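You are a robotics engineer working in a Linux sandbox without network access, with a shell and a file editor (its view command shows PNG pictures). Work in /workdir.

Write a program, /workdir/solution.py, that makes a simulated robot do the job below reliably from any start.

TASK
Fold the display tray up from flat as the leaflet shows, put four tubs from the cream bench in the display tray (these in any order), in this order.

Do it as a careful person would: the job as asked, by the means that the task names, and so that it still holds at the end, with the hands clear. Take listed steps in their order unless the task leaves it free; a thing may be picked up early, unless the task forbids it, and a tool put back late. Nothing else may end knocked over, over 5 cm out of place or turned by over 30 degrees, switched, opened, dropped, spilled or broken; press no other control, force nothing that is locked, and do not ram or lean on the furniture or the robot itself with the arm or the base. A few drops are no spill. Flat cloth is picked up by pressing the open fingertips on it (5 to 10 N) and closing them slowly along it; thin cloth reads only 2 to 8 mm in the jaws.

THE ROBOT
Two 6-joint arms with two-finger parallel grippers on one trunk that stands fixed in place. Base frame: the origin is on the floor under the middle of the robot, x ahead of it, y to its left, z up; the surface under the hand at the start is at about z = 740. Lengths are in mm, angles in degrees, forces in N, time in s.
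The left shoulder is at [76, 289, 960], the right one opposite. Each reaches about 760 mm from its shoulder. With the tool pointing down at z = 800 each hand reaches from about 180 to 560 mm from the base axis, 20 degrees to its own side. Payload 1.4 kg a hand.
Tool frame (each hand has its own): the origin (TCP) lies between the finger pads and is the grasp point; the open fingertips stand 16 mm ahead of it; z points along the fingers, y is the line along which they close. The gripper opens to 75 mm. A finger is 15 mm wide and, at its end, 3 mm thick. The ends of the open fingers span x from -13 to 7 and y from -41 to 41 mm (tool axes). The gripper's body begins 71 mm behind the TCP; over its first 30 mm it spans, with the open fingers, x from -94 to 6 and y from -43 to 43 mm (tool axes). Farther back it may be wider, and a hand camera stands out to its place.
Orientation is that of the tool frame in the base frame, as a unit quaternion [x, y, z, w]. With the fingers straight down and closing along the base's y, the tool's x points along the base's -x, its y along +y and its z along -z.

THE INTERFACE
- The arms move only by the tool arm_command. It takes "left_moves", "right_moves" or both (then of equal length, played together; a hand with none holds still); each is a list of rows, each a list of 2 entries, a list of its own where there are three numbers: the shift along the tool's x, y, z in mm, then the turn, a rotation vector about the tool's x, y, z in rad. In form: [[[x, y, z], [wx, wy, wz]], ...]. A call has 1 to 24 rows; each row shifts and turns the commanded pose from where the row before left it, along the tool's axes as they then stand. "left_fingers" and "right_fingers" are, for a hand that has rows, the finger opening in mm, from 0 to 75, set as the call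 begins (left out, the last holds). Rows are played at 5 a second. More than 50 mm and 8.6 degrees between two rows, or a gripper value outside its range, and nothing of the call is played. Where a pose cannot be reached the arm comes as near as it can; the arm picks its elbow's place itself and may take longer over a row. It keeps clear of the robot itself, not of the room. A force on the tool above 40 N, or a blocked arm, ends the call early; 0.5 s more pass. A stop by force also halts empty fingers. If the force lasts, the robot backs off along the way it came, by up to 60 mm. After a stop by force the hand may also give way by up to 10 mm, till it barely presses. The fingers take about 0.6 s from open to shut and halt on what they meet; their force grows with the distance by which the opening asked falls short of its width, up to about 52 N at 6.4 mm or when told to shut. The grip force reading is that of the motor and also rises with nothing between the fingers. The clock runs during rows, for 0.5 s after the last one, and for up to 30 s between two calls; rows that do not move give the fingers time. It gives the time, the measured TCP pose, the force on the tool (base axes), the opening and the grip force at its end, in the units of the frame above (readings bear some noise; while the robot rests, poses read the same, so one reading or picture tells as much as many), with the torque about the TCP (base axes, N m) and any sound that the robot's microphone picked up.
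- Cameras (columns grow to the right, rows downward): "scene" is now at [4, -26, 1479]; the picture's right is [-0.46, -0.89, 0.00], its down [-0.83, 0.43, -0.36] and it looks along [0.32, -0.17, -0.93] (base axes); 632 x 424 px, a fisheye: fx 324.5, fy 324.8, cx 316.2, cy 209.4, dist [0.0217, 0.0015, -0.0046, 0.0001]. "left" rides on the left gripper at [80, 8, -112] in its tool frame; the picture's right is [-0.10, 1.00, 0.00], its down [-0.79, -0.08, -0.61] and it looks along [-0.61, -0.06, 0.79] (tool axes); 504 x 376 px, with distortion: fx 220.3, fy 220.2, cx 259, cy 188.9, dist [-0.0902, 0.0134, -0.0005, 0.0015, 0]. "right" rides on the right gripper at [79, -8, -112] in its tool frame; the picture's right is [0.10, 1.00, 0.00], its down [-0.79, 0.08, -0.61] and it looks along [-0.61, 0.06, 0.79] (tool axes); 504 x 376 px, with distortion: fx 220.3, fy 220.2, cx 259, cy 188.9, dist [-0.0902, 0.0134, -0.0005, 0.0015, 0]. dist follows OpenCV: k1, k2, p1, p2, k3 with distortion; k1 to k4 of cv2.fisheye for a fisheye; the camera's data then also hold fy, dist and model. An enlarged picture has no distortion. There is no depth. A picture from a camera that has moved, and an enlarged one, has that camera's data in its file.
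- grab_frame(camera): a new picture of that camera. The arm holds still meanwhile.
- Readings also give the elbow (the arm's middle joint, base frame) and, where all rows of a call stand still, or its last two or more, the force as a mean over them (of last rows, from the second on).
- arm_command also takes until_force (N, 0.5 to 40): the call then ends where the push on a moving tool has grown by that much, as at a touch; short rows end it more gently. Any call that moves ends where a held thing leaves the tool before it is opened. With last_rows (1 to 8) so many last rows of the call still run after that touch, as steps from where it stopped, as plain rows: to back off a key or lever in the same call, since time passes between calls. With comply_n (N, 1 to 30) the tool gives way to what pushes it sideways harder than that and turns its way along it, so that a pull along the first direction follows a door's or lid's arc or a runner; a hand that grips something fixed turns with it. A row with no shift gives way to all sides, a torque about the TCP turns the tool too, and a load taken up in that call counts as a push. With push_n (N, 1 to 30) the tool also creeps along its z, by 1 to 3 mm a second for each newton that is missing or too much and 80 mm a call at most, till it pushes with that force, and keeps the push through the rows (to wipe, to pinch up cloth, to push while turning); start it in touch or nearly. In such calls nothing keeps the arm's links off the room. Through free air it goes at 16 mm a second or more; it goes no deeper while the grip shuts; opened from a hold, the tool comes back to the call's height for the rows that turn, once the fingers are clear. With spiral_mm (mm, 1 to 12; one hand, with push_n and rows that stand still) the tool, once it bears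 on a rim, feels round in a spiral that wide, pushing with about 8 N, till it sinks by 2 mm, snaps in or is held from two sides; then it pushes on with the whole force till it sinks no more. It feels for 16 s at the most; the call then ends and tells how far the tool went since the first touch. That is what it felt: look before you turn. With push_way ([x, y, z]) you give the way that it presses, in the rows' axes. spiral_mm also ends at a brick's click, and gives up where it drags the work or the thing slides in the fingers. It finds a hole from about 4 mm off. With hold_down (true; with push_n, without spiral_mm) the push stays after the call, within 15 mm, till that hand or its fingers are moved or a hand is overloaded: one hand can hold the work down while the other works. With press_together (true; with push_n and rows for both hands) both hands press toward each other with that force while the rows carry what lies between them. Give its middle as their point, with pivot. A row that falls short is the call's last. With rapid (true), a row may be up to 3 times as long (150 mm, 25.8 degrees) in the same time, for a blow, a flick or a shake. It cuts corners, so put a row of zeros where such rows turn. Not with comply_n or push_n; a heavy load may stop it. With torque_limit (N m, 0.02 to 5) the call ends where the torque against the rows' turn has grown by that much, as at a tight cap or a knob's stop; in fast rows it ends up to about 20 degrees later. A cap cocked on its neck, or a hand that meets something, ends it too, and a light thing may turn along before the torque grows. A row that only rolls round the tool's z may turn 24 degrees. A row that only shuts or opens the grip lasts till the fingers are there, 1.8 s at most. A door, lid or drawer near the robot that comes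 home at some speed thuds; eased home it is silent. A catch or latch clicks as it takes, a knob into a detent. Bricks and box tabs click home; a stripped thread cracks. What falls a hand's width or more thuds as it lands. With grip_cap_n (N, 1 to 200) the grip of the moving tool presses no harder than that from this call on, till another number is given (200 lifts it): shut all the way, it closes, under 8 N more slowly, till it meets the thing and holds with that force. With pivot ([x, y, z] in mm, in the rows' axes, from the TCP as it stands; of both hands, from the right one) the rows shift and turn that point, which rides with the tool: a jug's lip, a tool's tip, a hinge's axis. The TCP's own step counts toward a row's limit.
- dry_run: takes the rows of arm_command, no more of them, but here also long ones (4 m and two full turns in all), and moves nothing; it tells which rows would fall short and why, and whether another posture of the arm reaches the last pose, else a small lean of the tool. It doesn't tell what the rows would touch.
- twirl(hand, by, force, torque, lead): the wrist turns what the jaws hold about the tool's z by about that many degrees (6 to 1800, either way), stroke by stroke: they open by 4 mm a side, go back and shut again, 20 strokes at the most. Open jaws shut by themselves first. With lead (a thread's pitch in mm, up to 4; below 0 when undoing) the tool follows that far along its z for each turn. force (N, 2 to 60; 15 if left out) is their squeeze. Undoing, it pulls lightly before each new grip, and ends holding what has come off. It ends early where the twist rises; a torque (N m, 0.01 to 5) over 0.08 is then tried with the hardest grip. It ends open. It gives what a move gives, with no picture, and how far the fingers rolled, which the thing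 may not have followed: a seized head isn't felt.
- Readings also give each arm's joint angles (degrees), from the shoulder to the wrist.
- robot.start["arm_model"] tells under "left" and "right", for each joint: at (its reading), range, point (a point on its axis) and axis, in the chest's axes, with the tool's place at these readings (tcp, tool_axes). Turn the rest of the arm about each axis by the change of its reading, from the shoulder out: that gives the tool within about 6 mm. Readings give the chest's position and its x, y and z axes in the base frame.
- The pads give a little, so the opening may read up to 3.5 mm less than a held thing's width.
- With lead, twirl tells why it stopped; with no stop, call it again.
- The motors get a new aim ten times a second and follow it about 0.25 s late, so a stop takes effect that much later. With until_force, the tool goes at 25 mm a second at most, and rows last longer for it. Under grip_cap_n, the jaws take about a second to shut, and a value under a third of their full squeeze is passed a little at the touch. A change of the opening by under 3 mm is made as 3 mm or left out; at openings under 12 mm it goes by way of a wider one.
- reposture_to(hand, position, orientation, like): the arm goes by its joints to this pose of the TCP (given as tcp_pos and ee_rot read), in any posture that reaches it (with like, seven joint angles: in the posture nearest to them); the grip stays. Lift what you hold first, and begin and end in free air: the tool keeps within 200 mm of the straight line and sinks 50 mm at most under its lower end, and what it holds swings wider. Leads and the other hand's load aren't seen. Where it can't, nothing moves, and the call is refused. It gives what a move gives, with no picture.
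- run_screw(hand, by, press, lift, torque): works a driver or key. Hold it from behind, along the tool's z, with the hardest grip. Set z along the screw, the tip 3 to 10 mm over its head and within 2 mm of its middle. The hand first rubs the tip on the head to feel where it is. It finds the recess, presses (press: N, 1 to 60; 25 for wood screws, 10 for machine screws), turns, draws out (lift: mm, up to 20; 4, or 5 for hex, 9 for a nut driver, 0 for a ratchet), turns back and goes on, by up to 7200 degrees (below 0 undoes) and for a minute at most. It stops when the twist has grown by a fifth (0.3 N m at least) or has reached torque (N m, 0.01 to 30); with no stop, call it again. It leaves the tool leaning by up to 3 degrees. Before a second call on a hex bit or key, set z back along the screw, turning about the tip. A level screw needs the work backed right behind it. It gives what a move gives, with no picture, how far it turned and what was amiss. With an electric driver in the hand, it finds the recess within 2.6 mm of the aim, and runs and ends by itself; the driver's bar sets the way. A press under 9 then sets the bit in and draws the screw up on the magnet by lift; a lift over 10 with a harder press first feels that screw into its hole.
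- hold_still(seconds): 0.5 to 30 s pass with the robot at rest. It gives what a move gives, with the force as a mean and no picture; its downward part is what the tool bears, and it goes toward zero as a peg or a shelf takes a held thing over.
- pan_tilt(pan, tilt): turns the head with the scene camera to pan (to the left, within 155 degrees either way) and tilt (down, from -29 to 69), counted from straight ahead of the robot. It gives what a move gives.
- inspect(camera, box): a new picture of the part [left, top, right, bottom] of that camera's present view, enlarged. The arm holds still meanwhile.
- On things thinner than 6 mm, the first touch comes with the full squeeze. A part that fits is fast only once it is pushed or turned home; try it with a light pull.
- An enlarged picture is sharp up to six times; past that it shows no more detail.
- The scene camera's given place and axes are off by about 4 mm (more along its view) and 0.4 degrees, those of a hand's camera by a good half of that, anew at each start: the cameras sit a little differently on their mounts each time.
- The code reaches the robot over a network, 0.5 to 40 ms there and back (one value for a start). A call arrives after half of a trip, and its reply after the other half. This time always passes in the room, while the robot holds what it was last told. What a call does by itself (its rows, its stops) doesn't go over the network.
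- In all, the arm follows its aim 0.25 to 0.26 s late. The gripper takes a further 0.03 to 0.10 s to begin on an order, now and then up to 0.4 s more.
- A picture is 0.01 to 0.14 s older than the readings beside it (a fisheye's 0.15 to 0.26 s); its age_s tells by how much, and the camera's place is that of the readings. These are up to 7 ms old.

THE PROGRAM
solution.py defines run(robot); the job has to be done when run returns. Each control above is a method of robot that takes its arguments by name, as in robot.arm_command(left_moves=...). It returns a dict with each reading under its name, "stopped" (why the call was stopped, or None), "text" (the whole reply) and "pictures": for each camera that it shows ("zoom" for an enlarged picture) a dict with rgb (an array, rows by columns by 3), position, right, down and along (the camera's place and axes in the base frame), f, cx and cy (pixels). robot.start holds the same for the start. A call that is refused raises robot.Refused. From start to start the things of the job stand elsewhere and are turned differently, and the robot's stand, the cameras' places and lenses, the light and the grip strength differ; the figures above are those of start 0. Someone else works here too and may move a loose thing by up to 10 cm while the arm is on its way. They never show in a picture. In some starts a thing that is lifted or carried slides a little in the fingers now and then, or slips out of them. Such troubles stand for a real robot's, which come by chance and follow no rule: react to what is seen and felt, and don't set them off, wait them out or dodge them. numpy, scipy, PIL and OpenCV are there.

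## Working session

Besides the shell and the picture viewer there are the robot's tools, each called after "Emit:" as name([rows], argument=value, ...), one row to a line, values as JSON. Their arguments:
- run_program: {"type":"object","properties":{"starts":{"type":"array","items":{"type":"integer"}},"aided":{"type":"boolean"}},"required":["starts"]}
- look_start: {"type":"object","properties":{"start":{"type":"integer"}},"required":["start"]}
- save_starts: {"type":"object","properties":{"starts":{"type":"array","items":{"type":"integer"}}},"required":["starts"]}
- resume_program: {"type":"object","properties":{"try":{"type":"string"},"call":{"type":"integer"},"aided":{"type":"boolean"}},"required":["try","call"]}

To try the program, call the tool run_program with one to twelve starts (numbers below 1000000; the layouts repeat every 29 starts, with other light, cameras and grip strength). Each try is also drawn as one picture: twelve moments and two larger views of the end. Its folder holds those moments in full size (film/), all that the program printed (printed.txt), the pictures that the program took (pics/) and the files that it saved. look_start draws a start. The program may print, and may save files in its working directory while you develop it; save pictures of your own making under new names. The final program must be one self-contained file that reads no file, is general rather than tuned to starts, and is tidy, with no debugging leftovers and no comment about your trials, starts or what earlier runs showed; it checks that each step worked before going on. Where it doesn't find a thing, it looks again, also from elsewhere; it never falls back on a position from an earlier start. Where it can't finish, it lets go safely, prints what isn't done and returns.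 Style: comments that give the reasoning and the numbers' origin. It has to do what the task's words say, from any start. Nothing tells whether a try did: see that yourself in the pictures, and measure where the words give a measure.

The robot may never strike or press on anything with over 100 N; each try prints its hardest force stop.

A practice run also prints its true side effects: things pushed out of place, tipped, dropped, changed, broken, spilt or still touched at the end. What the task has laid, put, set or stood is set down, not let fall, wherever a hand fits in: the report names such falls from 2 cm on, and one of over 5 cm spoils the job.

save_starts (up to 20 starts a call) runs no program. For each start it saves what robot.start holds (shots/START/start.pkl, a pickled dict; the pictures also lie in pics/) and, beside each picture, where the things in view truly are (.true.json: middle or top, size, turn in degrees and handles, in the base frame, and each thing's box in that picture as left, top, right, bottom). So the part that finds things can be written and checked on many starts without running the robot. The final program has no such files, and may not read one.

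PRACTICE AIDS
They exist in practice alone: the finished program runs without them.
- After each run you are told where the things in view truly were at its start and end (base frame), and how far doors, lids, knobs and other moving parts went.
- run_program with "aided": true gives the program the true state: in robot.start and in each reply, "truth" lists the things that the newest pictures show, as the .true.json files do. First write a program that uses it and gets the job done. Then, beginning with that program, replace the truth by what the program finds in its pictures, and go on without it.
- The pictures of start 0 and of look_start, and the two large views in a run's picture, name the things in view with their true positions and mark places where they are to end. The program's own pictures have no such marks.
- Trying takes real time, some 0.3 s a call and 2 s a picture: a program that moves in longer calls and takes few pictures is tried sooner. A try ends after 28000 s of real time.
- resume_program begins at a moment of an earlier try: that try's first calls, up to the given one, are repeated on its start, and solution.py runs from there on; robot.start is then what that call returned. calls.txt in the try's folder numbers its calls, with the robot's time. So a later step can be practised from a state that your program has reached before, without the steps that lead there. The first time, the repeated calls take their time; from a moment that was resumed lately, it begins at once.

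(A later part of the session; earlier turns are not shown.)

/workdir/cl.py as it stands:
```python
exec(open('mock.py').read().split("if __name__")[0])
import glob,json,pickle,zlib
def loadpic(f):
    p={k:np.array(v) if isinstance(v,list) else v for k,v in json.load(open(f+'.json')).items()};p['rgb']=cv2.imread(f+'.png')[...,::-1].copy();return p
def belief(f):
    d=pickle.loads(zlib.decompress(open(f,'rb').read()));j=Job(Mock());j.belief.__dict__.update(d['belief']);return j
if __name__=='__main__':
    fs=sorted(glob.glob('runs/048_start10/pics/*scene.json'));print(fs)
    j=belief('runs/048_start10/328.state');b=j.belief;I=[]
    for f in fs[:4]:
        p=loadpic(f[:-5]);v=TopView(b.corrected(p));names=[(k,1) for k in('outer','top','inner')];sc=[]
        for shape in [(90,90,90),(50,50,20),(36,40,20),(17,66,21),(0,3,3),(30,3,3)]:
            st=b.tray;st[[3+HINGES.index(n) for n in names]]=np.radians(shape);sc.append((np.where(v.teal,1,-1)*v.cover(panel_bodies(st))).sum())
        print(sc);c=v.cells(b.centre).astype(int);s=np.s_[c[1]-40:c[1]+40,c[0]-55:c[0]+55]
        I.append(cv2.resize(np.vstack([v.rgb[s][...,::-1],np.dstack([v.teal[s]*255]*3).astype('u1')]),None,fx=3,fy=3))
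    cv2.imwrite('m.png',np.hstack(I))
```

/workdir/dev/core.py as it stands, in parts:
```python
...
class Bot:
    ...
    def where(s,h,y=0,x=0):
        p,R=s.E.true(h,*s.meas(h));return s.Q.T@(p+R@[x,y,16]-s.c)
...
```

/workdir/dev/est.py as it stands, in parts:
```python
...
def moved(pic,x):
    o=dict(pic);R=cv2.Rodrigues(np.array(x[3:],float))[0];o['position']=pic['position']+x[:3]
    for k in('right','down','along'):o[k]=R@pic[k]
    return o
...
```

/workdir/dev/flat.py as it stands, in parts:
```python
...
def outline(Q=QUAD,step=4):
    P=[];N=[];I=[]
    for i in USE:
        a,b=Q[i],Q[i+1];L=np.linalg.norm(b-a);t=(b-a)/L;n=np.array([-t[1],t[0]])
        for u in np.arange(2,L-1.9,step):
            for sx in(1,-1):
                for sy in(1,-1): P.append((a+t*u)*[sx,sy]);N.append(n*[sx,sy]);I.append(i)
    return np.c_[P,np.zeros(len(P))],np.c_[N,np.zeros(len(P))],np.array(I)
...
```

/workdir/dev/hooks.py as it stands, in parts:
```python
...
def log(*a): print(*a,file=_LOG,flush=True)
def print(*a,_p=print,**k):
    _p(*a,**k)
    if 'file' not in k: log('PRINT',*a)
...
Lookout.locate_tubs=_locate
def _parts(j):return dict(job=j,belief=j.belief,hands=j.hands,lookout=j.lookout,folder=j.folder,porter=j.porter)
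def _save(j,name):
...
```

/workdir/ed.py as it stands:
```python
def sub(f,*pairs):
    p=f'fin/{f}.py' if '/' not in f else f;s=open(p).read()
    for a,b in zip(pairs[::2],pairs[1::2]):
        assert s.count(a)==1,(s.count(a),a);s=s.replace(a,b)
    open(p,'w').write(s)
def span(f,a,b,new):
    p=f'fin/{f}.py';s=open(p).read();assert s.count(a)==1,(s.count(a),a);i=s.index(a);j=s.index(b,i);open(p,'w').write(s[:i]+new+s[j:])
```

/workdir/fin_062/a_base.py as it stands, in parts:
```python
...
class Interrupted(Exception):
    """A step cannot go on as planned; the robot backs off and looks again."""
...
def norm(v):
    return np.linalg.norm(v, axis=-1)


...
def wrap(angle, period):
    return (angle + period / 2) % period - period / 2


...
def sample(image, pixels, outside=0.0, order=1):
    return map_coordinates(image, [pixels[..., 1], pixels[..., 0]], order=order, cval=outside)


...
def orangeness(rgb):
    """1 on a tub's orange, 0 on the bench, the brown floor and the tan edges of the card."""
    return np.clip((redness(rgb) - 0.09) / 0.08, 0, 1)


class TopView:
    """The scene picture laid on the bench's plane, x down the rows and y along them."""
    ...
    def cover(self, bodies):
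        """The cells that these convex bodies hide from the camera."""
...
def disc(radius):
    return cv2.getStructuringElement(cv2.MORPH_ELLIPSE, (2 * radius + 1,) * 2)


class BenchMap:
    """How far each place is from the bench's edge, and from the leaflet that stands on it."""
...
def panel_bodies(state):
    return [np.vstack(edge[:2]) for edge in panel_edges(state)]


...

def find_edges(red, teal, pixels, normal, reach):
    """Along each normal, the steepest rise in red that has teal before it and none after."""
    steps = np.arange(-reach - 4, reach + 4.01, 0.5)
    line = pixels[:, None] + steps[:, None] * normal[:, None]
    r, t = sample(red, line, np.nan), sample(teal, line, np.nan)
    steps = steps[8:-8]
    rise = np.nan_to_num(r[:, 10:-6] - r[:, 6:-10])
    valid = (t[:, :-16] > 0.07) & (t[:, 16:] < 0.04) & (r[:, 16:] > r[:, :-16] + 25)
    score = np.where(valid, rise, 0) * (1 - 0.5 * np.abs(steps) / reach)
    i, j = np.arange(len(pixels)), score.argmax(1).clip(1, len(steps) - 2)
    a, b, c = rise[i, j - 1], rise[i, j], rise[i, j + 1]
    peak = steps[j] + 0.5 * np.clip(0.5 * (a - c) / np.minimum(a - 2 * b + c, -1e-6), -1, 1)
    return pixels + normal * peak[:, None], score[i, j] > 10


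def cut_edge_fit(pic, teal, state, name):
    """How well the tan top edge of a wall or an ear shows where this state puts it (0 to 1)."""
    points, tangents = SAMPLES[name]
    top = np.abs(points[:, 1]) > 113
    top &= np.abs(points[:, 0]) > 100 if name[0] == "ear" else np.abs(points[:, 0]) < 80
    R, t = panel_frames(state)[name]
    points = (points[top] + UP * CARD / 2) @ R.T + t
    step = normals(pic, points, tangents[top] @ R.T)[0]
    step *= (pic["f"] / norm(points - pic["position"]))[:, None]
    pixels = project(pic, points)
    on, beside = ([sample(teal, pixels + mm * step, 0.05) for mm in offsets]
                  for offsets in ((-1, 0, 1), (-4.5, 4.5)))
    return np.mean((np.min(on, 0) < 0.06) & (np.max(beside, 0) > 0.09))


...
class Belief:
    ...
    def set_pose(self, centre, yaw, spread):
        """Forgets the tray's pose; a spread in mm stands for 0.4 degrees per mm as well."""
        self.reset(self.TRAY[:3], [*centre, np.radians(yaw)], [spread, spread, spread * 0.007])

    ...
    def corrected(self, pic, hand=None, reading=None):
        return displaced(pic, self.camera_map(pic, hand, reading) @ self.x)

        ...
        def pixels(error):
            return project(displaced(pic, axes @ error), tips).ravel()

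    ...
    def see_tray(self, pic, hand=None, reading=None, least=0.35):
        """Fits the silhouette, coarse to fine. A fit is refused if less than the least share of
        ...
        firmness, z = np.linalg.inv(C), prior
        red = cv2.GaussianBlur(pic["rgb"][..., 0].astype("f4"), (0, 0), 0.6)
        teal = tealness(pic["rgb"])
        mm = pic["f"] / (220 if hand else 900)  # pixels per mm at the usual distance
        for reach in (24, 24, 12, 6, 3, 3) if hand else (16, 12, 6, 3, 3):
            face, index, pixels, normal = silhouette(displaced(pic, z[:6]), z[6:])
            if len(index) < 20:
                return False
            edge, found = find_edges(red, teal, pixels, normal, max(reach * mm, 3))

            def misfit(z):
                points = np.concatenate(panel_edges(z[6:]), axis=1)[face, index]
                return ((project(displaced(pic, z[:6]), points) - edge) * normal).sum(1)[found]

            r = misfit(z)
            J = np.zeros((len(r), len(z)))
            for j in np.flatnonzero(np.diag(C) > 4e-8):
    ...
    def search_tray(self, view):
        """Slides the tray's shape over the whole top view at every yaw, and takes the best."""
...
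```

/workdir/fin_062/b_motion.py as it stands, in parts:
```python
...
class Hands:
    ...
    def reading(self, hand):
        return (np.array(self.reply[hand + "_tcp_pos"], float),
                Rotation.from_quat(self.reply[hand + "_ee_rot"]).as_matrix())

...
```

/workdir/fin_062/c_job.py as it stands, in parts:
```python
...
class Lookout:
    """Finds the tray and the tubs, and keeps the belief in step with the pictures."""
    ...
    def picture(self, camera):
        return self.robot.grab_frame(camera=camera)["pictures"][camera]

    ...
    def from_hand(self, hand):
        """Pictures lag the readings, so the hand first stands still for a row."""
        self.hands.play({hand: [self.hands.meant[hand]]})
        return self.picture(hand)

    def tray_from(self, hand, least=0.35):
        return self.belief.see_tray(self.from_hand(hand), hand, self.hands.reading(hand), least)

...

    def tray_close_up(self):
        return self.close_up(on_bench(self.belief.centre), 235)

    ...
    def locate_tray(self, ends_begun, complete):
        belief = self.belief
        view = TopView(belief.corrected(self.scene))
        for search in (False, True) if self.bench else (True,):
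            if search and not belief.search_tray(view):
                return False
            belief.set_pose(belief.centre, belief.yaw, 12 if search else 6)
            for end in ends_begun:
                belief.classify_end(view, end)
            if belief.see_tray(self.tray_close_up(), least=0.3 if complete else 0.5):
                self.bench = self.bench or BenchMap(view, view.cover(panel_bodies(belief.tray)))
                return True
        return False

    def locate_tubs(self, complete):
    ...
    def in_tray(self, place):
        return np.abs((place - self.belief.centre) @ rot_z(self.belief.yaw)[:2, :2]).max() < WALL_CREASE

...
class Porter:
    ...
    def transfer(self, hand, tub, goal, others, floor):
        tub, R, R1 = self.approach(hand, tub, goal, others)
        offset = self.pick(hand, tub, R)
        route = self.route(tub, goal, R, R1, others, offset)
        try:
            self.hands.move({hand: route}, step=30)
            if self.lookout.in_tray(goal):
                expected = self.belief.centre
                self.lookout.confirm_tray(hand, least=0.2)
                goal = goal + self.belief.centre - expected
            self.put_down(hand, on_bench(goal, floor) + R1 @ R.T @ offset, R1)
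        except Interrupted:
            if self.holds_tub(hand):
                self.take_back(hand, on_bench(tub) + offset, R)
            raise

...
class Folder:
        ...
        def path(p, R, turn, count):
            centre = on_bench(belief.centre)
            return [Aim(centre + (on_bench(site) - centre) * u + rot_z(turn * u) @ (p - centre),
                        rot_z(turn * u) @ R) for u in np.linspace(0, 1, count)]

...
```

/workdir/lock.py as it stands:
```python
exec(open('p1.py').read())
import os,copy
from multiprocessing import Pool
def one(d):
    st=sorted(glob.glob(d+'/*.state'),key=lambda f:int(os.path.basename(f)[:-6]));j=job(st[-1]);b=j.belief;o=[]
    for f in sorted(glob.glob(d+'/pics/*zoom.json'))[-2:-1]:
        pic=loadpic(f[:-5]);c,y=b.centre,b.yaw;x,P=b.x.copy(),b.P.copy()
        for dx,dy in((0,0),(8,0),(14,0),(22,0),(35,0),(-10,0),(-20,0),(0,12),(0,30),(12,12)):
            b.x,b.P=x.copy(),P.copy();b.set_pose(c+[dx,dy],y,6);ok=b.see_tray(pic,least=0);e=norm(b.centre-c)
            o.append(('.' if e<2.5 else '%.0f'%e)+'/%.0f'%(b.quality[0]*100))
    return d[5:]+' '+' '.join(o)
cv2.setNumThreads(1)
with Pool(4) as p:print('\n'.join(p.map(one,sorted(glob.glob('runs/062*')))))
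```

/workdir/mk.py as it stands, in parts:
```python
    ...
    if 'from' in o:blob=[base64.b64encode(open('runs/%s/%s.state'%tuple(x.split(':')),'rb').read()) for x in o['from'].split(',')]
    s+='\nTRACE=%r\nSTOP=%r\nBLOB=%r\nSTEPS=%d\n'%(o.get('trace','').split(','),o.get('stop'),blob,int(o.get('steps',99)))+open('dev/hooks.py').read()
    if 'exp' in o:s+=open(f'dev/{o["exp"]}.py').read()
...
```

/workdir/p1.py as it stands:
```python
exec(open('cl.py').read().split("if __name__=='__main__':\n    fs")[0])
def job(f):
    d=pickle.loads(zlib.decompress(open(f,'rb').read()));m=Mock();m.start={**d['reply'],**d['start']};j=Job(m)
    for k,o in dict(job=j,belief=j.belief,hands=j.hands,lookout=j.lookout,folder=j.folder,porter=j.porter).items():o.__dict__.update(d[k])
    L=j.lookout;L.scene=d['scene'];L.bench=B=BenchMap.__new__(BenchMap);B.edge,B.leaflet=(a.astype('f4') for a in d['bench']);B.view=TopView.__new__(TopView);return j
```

```bash
cd /workdir && python3 cal.py 062_start15 | cut -c1-120 && python3 - <<'E'
from ed import *
s=open('fin/a_base.py').read();i=s.index('def find_edges');j=s.index('def cut_edge_fit')
s=s[:i]+'''def find_edges(red, teal, pixels, normal, reach, beyond):
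    """Along each normal, the steepest rise in red that has teal before it and none beyond.

    The print and the cut edges also rise in red, but the teal goes on behind them."""
    steps = np.arange(-reach, reach + 0.01, 0.5)

    def along(image, offsets):
        line = np.add.outer(steps, offsets)
        return sample(image, pixels[:, None, None] + line[..., None] * normal[:, None, None], np.nan)

    r, t = along(red, [-4, -1, 1, 4]), along(teal, [-4, *np.linspace(4, max(beyond, 4), 5)])
    rise = np.nan_to_num(r[..., 2] - r[..., 1])
    valid = (t[..., 0] > 0.07) & ~(t[..., 1:] > 0.04).any(-1) & (r[..., 3] > r[..., 0] + 25)
    score = np.where(valid, rise, 0) * (1 - 0.5 * np.abs(steps) / reach)
    i, j = np.arange(len(pixels)), score.argmax(1).clip(1, len(steps) - 2)
    a, b, c = rise[i, j - 1], rise[i, j], rise[i, j + 1]
    peak = steps[j] + 0.5 * np.clip(0.5 * (a - c) / np.minimum(a - 2 * b + c, -1e-6), -1, 1)
    return pixels + normal * peak[:, None], score[i, j] > 10


'''+s[j:];open('fin/a_base.py','w').write(s)
sub('a_base','max(reach * mm, 3))','max(reach * mm, 3), min(reach, 12) * mm)')
E
python3 cal.py 062_start15 | cut -c1-120;  OMP_NUM_THREADS=1 python3 lock.py
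```

```text
right True q 0.84 m 8 [400.7   0.4] joints [-0.6  1.  -1.5  2.5 -1.3 -2.3] err at work [-4.4 -7.  -5.1]
right True q 0.80 m 5 [400.1   1.1] joints [-0.6  0.8 -1.   2.7 -1.4 -2.3] err at work [-5.  -7.4  1.1]
right True q 0.77 m 9 [397.   -0.5] joints [-0.8  0.8  0.1  2.5 -2.1 -2.2] err at work [-3.9 -8.   6.7]
right True q 0.79 m 1 [396.6  -0.4] joints [-0.7  0.9  0.1  2.6 -2.  -2.1] err at work [-4.3 -7.5  7.1]
left True q 0.86 m 4 [398.1  -1.2] joints [ 0.7 -1.1  1.4 -0.6  0.8  0.8] err at work [-3.  -4.5  8.2]
left True q 0.91 m 5 [399.4  -2.1] joints [ 0.5 -0.7  1.  -0.6  0.9  0.4] err at work [-0.9 -3.   7.7]
left True q 0.87 m 3 [400.4  -3.8] joints [ 0.7 -0.   0.7 -0.6  0.8  0.5] err at work [-1.  -4.8  7.3]
left True q 0.89 m 0 [400.4  -3.7] joints [ 0.7 -0.1  0.6 -0.5  0.8  0.4] err at work [-1.  -4.5  7.1]
right True q 0.84 m 8 [400.7   0.4] joints [-0.6  1.  -1.5  2.5 -1.3 -2.3] err at work [-4.4 -7.  -5.1]
right True q 0.80 m 5 [400.1   1. ] joints [-0.6  0.8 -1.   2.7 -1.4 -2.3] err at work [-5.  -7.4  1.1]
right True q 0.77 m 9 [397.   -0.5] joints [-0.8  0.8  0.1  2.5 -2.1 -2.2] err at work [-3.9 -8.   6.7]
right True q 0.79 m 1 [396.6  -0.4] joints [-0.7  0.9  0.1  2.6 -2.  -2.1] err at work [-4.3 -7.5  7.1]
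left True q 0.86 m 4 [398.1  -1.2] joints [ 0.7 -1.1  1.4 -0.6  0.8  0.8] err at work [-3.  -4.5  8.2]
left True q 0.91 m 5 [399.4  -2.1] joints [ 0.5 -0.7  1.  -0.6  0.9  0.4] err at work [-0.9 -3.   7.7]
left True q 0.87 m 3 [400.4  -3.8] joints [ 0.7 -0.   0.7 -0.6  0.8  0.5] err at work [-1.  -4.7  7.3]
left True q 0.89 m 0 [400.4  -3.7] joints [ 0.7 -0.1  0.6 -0.5  0.8  0.4] err at work [-1.  -4.5  7.1]
062_start10 ./69 ./69 ./69 14/46 50/28 ./69 ./69 ./69 28/27 ./69
062_start13 ./83 ./83 ./83 14/57 26/69 ./83 ./83 ./83 30/28 ./83
062_start14 ./75 ./75 ./75 14/58 26/70 ./75 ./75 ./75 26/26 ./75
062_start15 ./78 ./78 ./78 14/63 32/51 ./78 ./78 ./78 28/24 ./78
062_start16 ./75 ./75 ./74 13/53 31/35 ./75 ./74 ./75 36/21 ./75
062_start17 ./87 ./86 ./86 16/55 46/38 ./86 ./87 ./86 30/33 ./86
062_start18 ./75 ./76 ./76 14/61 27/64 ./76 15/44 ./76 29/25 ./75
062_start19 ./78 ./78 ./76 14/59 27/64 ./77 ./77 ./78 27/24 ./77
062_start20 ./68 ./68 ./68 13/47 26/45 ./68 ./68 ./67 32/26 ./68
062_start21 ./78 ./78 ./78 15/60 27/70 ./78 ./77 ./78 27/24 ./78
062_start3 ./75 ./75 ./76 14/55 41/38 ./74 ./76 ./76 26/24 ./75
062_start8 ./78 ./78 ./78 15/58 52/40 ./78 ./78 ./78 30/27 ./78
```

```bash
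cd /workdir && python3 - <<'E'
from ed import *
sub('c_job','''            if self.lookout.in_tray(goal):
                expected = self.belief.centre
                self.lookout.confirm_tray(hand, least=0.2)
                goal = goal + self.belief.centre - expected
''','''            if self.lookout.in_tray(goal) and self.lookout.tray_astray(self.lookout.picture("scene")):
                raise Interrupted("the tray has been moved")
''')
span('c_job','    def tray_from(self, hand, least','    def tray_close_up','''    def tray_from(self, hand):
        return self.belief.see_tray(self.from_hand(hand), hand, self.hands.reading(hand))

    def confirm_tray(self, hand):
        """Refines the tray's pose from close by, and notices if it has been moved."""
        self.belief.set_pose(self.belief.centre, self.belief.yaw, 3)
        if not self.tray_from(hand) and not self.belief.see_tray(self.tray_close_up()):
            raise Interrupted("the tray is not where it was")

    def tray_astray(self, pic):
        """An arm may hide card, but it cannot make any show 8 mm outside the tray's outline."""
        view = TopView(self.belief.corrected(pic))
        known = cv2.dilate(view.cover(panel_bodies(self.belief.tray)), disc(2))
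        known |= cv2.dilate((orangeness(view.rgb) > 0.5).astype("u1"), disc(5))  # the tubs' labels
        near = (norm(view.places - self.belief.centre) < 220) & (self.bench.leaflet > 0)
        self.astray = (view.teal & near & (known == 0)).sum()
        return self.astray > 40  # cells: a strip 4 mm wide along one wall

''')
sub('c_job','''                self.bench = self.bench or BenchMap(view, view.cover(panel_bodies(belief.tray)))
                return True
''','''                self.bench = self.bench or BenchMap(view, view.cover(panel_bodies(belief.tray)))
                if search or not (complete and self.tray_astray(self.scene)):
                    return True
''')
s=open('dev/hooks.py').read().replace("def _parts(j)","""def _astray(self,pic,_old=Lookout.tray_astray):
    r=_old(self,pic);log('   astray',self.astray,r);return r
Lookout.tray_astray=_astray
def _parts(j)""");open('dev/hooks.py','w').write(s)
E
cat > astray.py <<'E'
exec(open('p1.py').read())
import os
for d in sorted(glob.glob('runs/062*')):
    st=sorted(glob.glob(d+'/*.state'),key=lambda f:int(os.path.basename(f)[:-6]));j=job(st[-1]);b=j.belief;o=[];L=j.lookout
    pic=loadpic(sorted(glob.glob(d+'/pics/*scene.json'))[-1][:-5]);c,y=b.centre,b.yaw
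    for dx,dy in((0,0),(8,0),(14,0),(22,0),(-14,0),(-22,0),(0,14),(0,22)):
        b.set_pose(c+[dx,dy],y,6);L.tray_astray(pic);o.append(int(L.astray))
    b.set_pose(c,y,6);b.search_tray(TopView(b.corrected(pic)));print(d,o,b.centre-c,round(wrap(b.yaw-y,180)))
E
python3 astray.py; grep -n "angle\|STEP 1[06]" runs/062_start18/log.txt | cut -c1-200; grep "fold_ear" runs/062_start18/log.txt | head -14 | cut -c1-140
```

```text
runs/062_start10 [0, 0, 0, 12, 0, 1, 0, 27] [0. 0.] 0
runs/062_start13 [0, 0, 0, 6, 0, 4, 0, 62] [0. 0.] 0
runs/062_start14 [0, 0, 0, 1, 0, 0, 0, 43] [0. 0.] 0
runs/062_start15 [0, 0, 0, 2, 0, 2, 0, 42] [0. 0.] 0
runs/062_start16 [0, 0, 0, 13, 0, 5, 0, 80] [0. 0.] 0
runs/062_start17 [0, 0, 0, 5, 0, 3, 3, 52] [0. 0.] 0
runs/062_start18 [0, 0, 0, 2, 0, 0, 0, 52] [0. 0.] 0
runs/062_start19 [0, 0, 0, 4, 0, 0, 0, 52] [0. 0.] 0
runs/062_start20 [0, 0, 0, 10, 0, 3, 0, 47] [0. 0.] 0
runs/062_start21 [0, 0, 0, 7, 0, 1, 0, 63] [0. 0.] 0
runs/062_start3 [0, 0, 0, 4, 0, 2, 0, 45] [0. 0.] 0
runs/062_start8 [0, 0, 0, 1, 0, 0, 0, 29] [0. 0.] 0
97:STEP 104 t 144 real 273 fold_side right site [440.   0.]
118:   angle ('wall', np.int64(-1)) 84 | T (443,-7,741|1) bw=84 lbe=-38 rbe=-38
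125:   angle ('ear', np.int64(-1), np.int64(1)) 42 | T (442,-7,741|1) bw=85 lbe=-12 rbe=-38
132:   angle ('ear', np.int64(-1), np.int64(-1)) 80 | T (442,-7,741|1) bw=85 lbe=-12 rbe=82
139:   angle ('ear', np.int64(-1), np.int64(1)) 42 | T (441,-7,741|1) bw=85 lbe=-12 rbe=82
146:   angle ('ear', np.int64(-1), np.int64(1)) 42 | T (440,-7,741|0) bw=85 lbe=-12 rbe=82
151:STEP 166 t 252 real 511 fold_side right site [440.   0.]
164:   angle ('ear', np.int64(-1), np.int64(1)) 86 | T (441,-7,741|0) bw=86 lbe=83 rbe=82
190:   angle ('wall', np.int64(1)) 84 | T (441,-7,741|0) bw=86 fw=84 lbe=83 lfe=-37 rbe=82 rfe=-37
197:   angle ('ear', np.int64(1), np.int64(1)) 89 | T (441,-7,741|0) bw=86 fw=84 lbe=83 lfe=85 rbe=82 rfe=-37
204:   angle ('ear', np.int64(1), np.int64(-1)) 80 | T (441,-7,741|0) bw=86 fw=85 lbe=83 lfe=85 rbe=82 rfe=83
 127   182 fold_ear    r [144.1  90.   14.4] L [18 19] e [ 2.5 -3.9 -0.1] F [0 1 2] w 0.0 42.6
 128   188 fold_ear    r [58.2 60.9 10.8] L [ 7 20] e [-0.9  4.2 -2.6] F [ 0  1 -2] w 0.0 42.3
 129   190 fold_ear    r [36.  78.2 94.1] L [ 9 20] e [-1.7  3.4 -1. ] F [ 0  1 -2] w 0.0 42.0
 136   198 fold_ear    r [139.6 -96.5  15.6] L [19 -1] e [-1.8 -2.1  0.9] F [0 0 2] w 0.0 42.3
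 138   205 fold_ear    r [ 58.3 -52.2  16.3] L [ 7 20] e [-0.1  2.8  1.5] F [ 2 -3  3] w 0.0 42.3
 139   207 fold_ear    r [ 36.9 -69.4  96.8] L [10 20] e [-0.8  3.4  1.7] F [ 0  1 -3] w 0.0 42.2
 144   215 fold_ear    r [139.5  89.8  13.5] L [18 19] e [-1.9 -3.9 -1. ] F [1 0 1] w 0.0 42.5
 145   220 fold_ear    r [59.2 58.6 10.9] L [ 6 20] e [-0.   2.  -2.4] F [-1  1 -3] w 0.0 41.9
 146   223 fold_ear    r [38.8 75.9 94.6] L [ 9 20] e [ 0.9  1.2 -0.3] F [-2  5 -2] w 0.0 42.5
 153   231 fold_ear    r [142.   91.8  13.9] L [18 19] e [ 0.6 -2.  -0.6] F [ 0 -1  2] w 0.0 42.4
 154   237 fold_ear    r [58.4 69.8 14. ] L [ 7 22] e [-0.5 12.7 -0.1] F [-1  2 -2] w 0.0 42.0
 155   239 fold_ear    r [36.6 78.8 93. ] L [10 20] e [-1.1  4.  -2.1] F [ 0  0 -2] w 0.0 42.5
 175   267 fold_ear    r [142.8  92.4  13.9] L [18 19] e [ 1.4 -1.5 -0.6] F [ 0 -1  2] w 0.0 38.6
 176   272 fold_ear    r [58.4 60.6 13.5] L [ 7 20] e [-0.7  4.1  0.2] F [-2  0 -1] w 0.0 38.9
```

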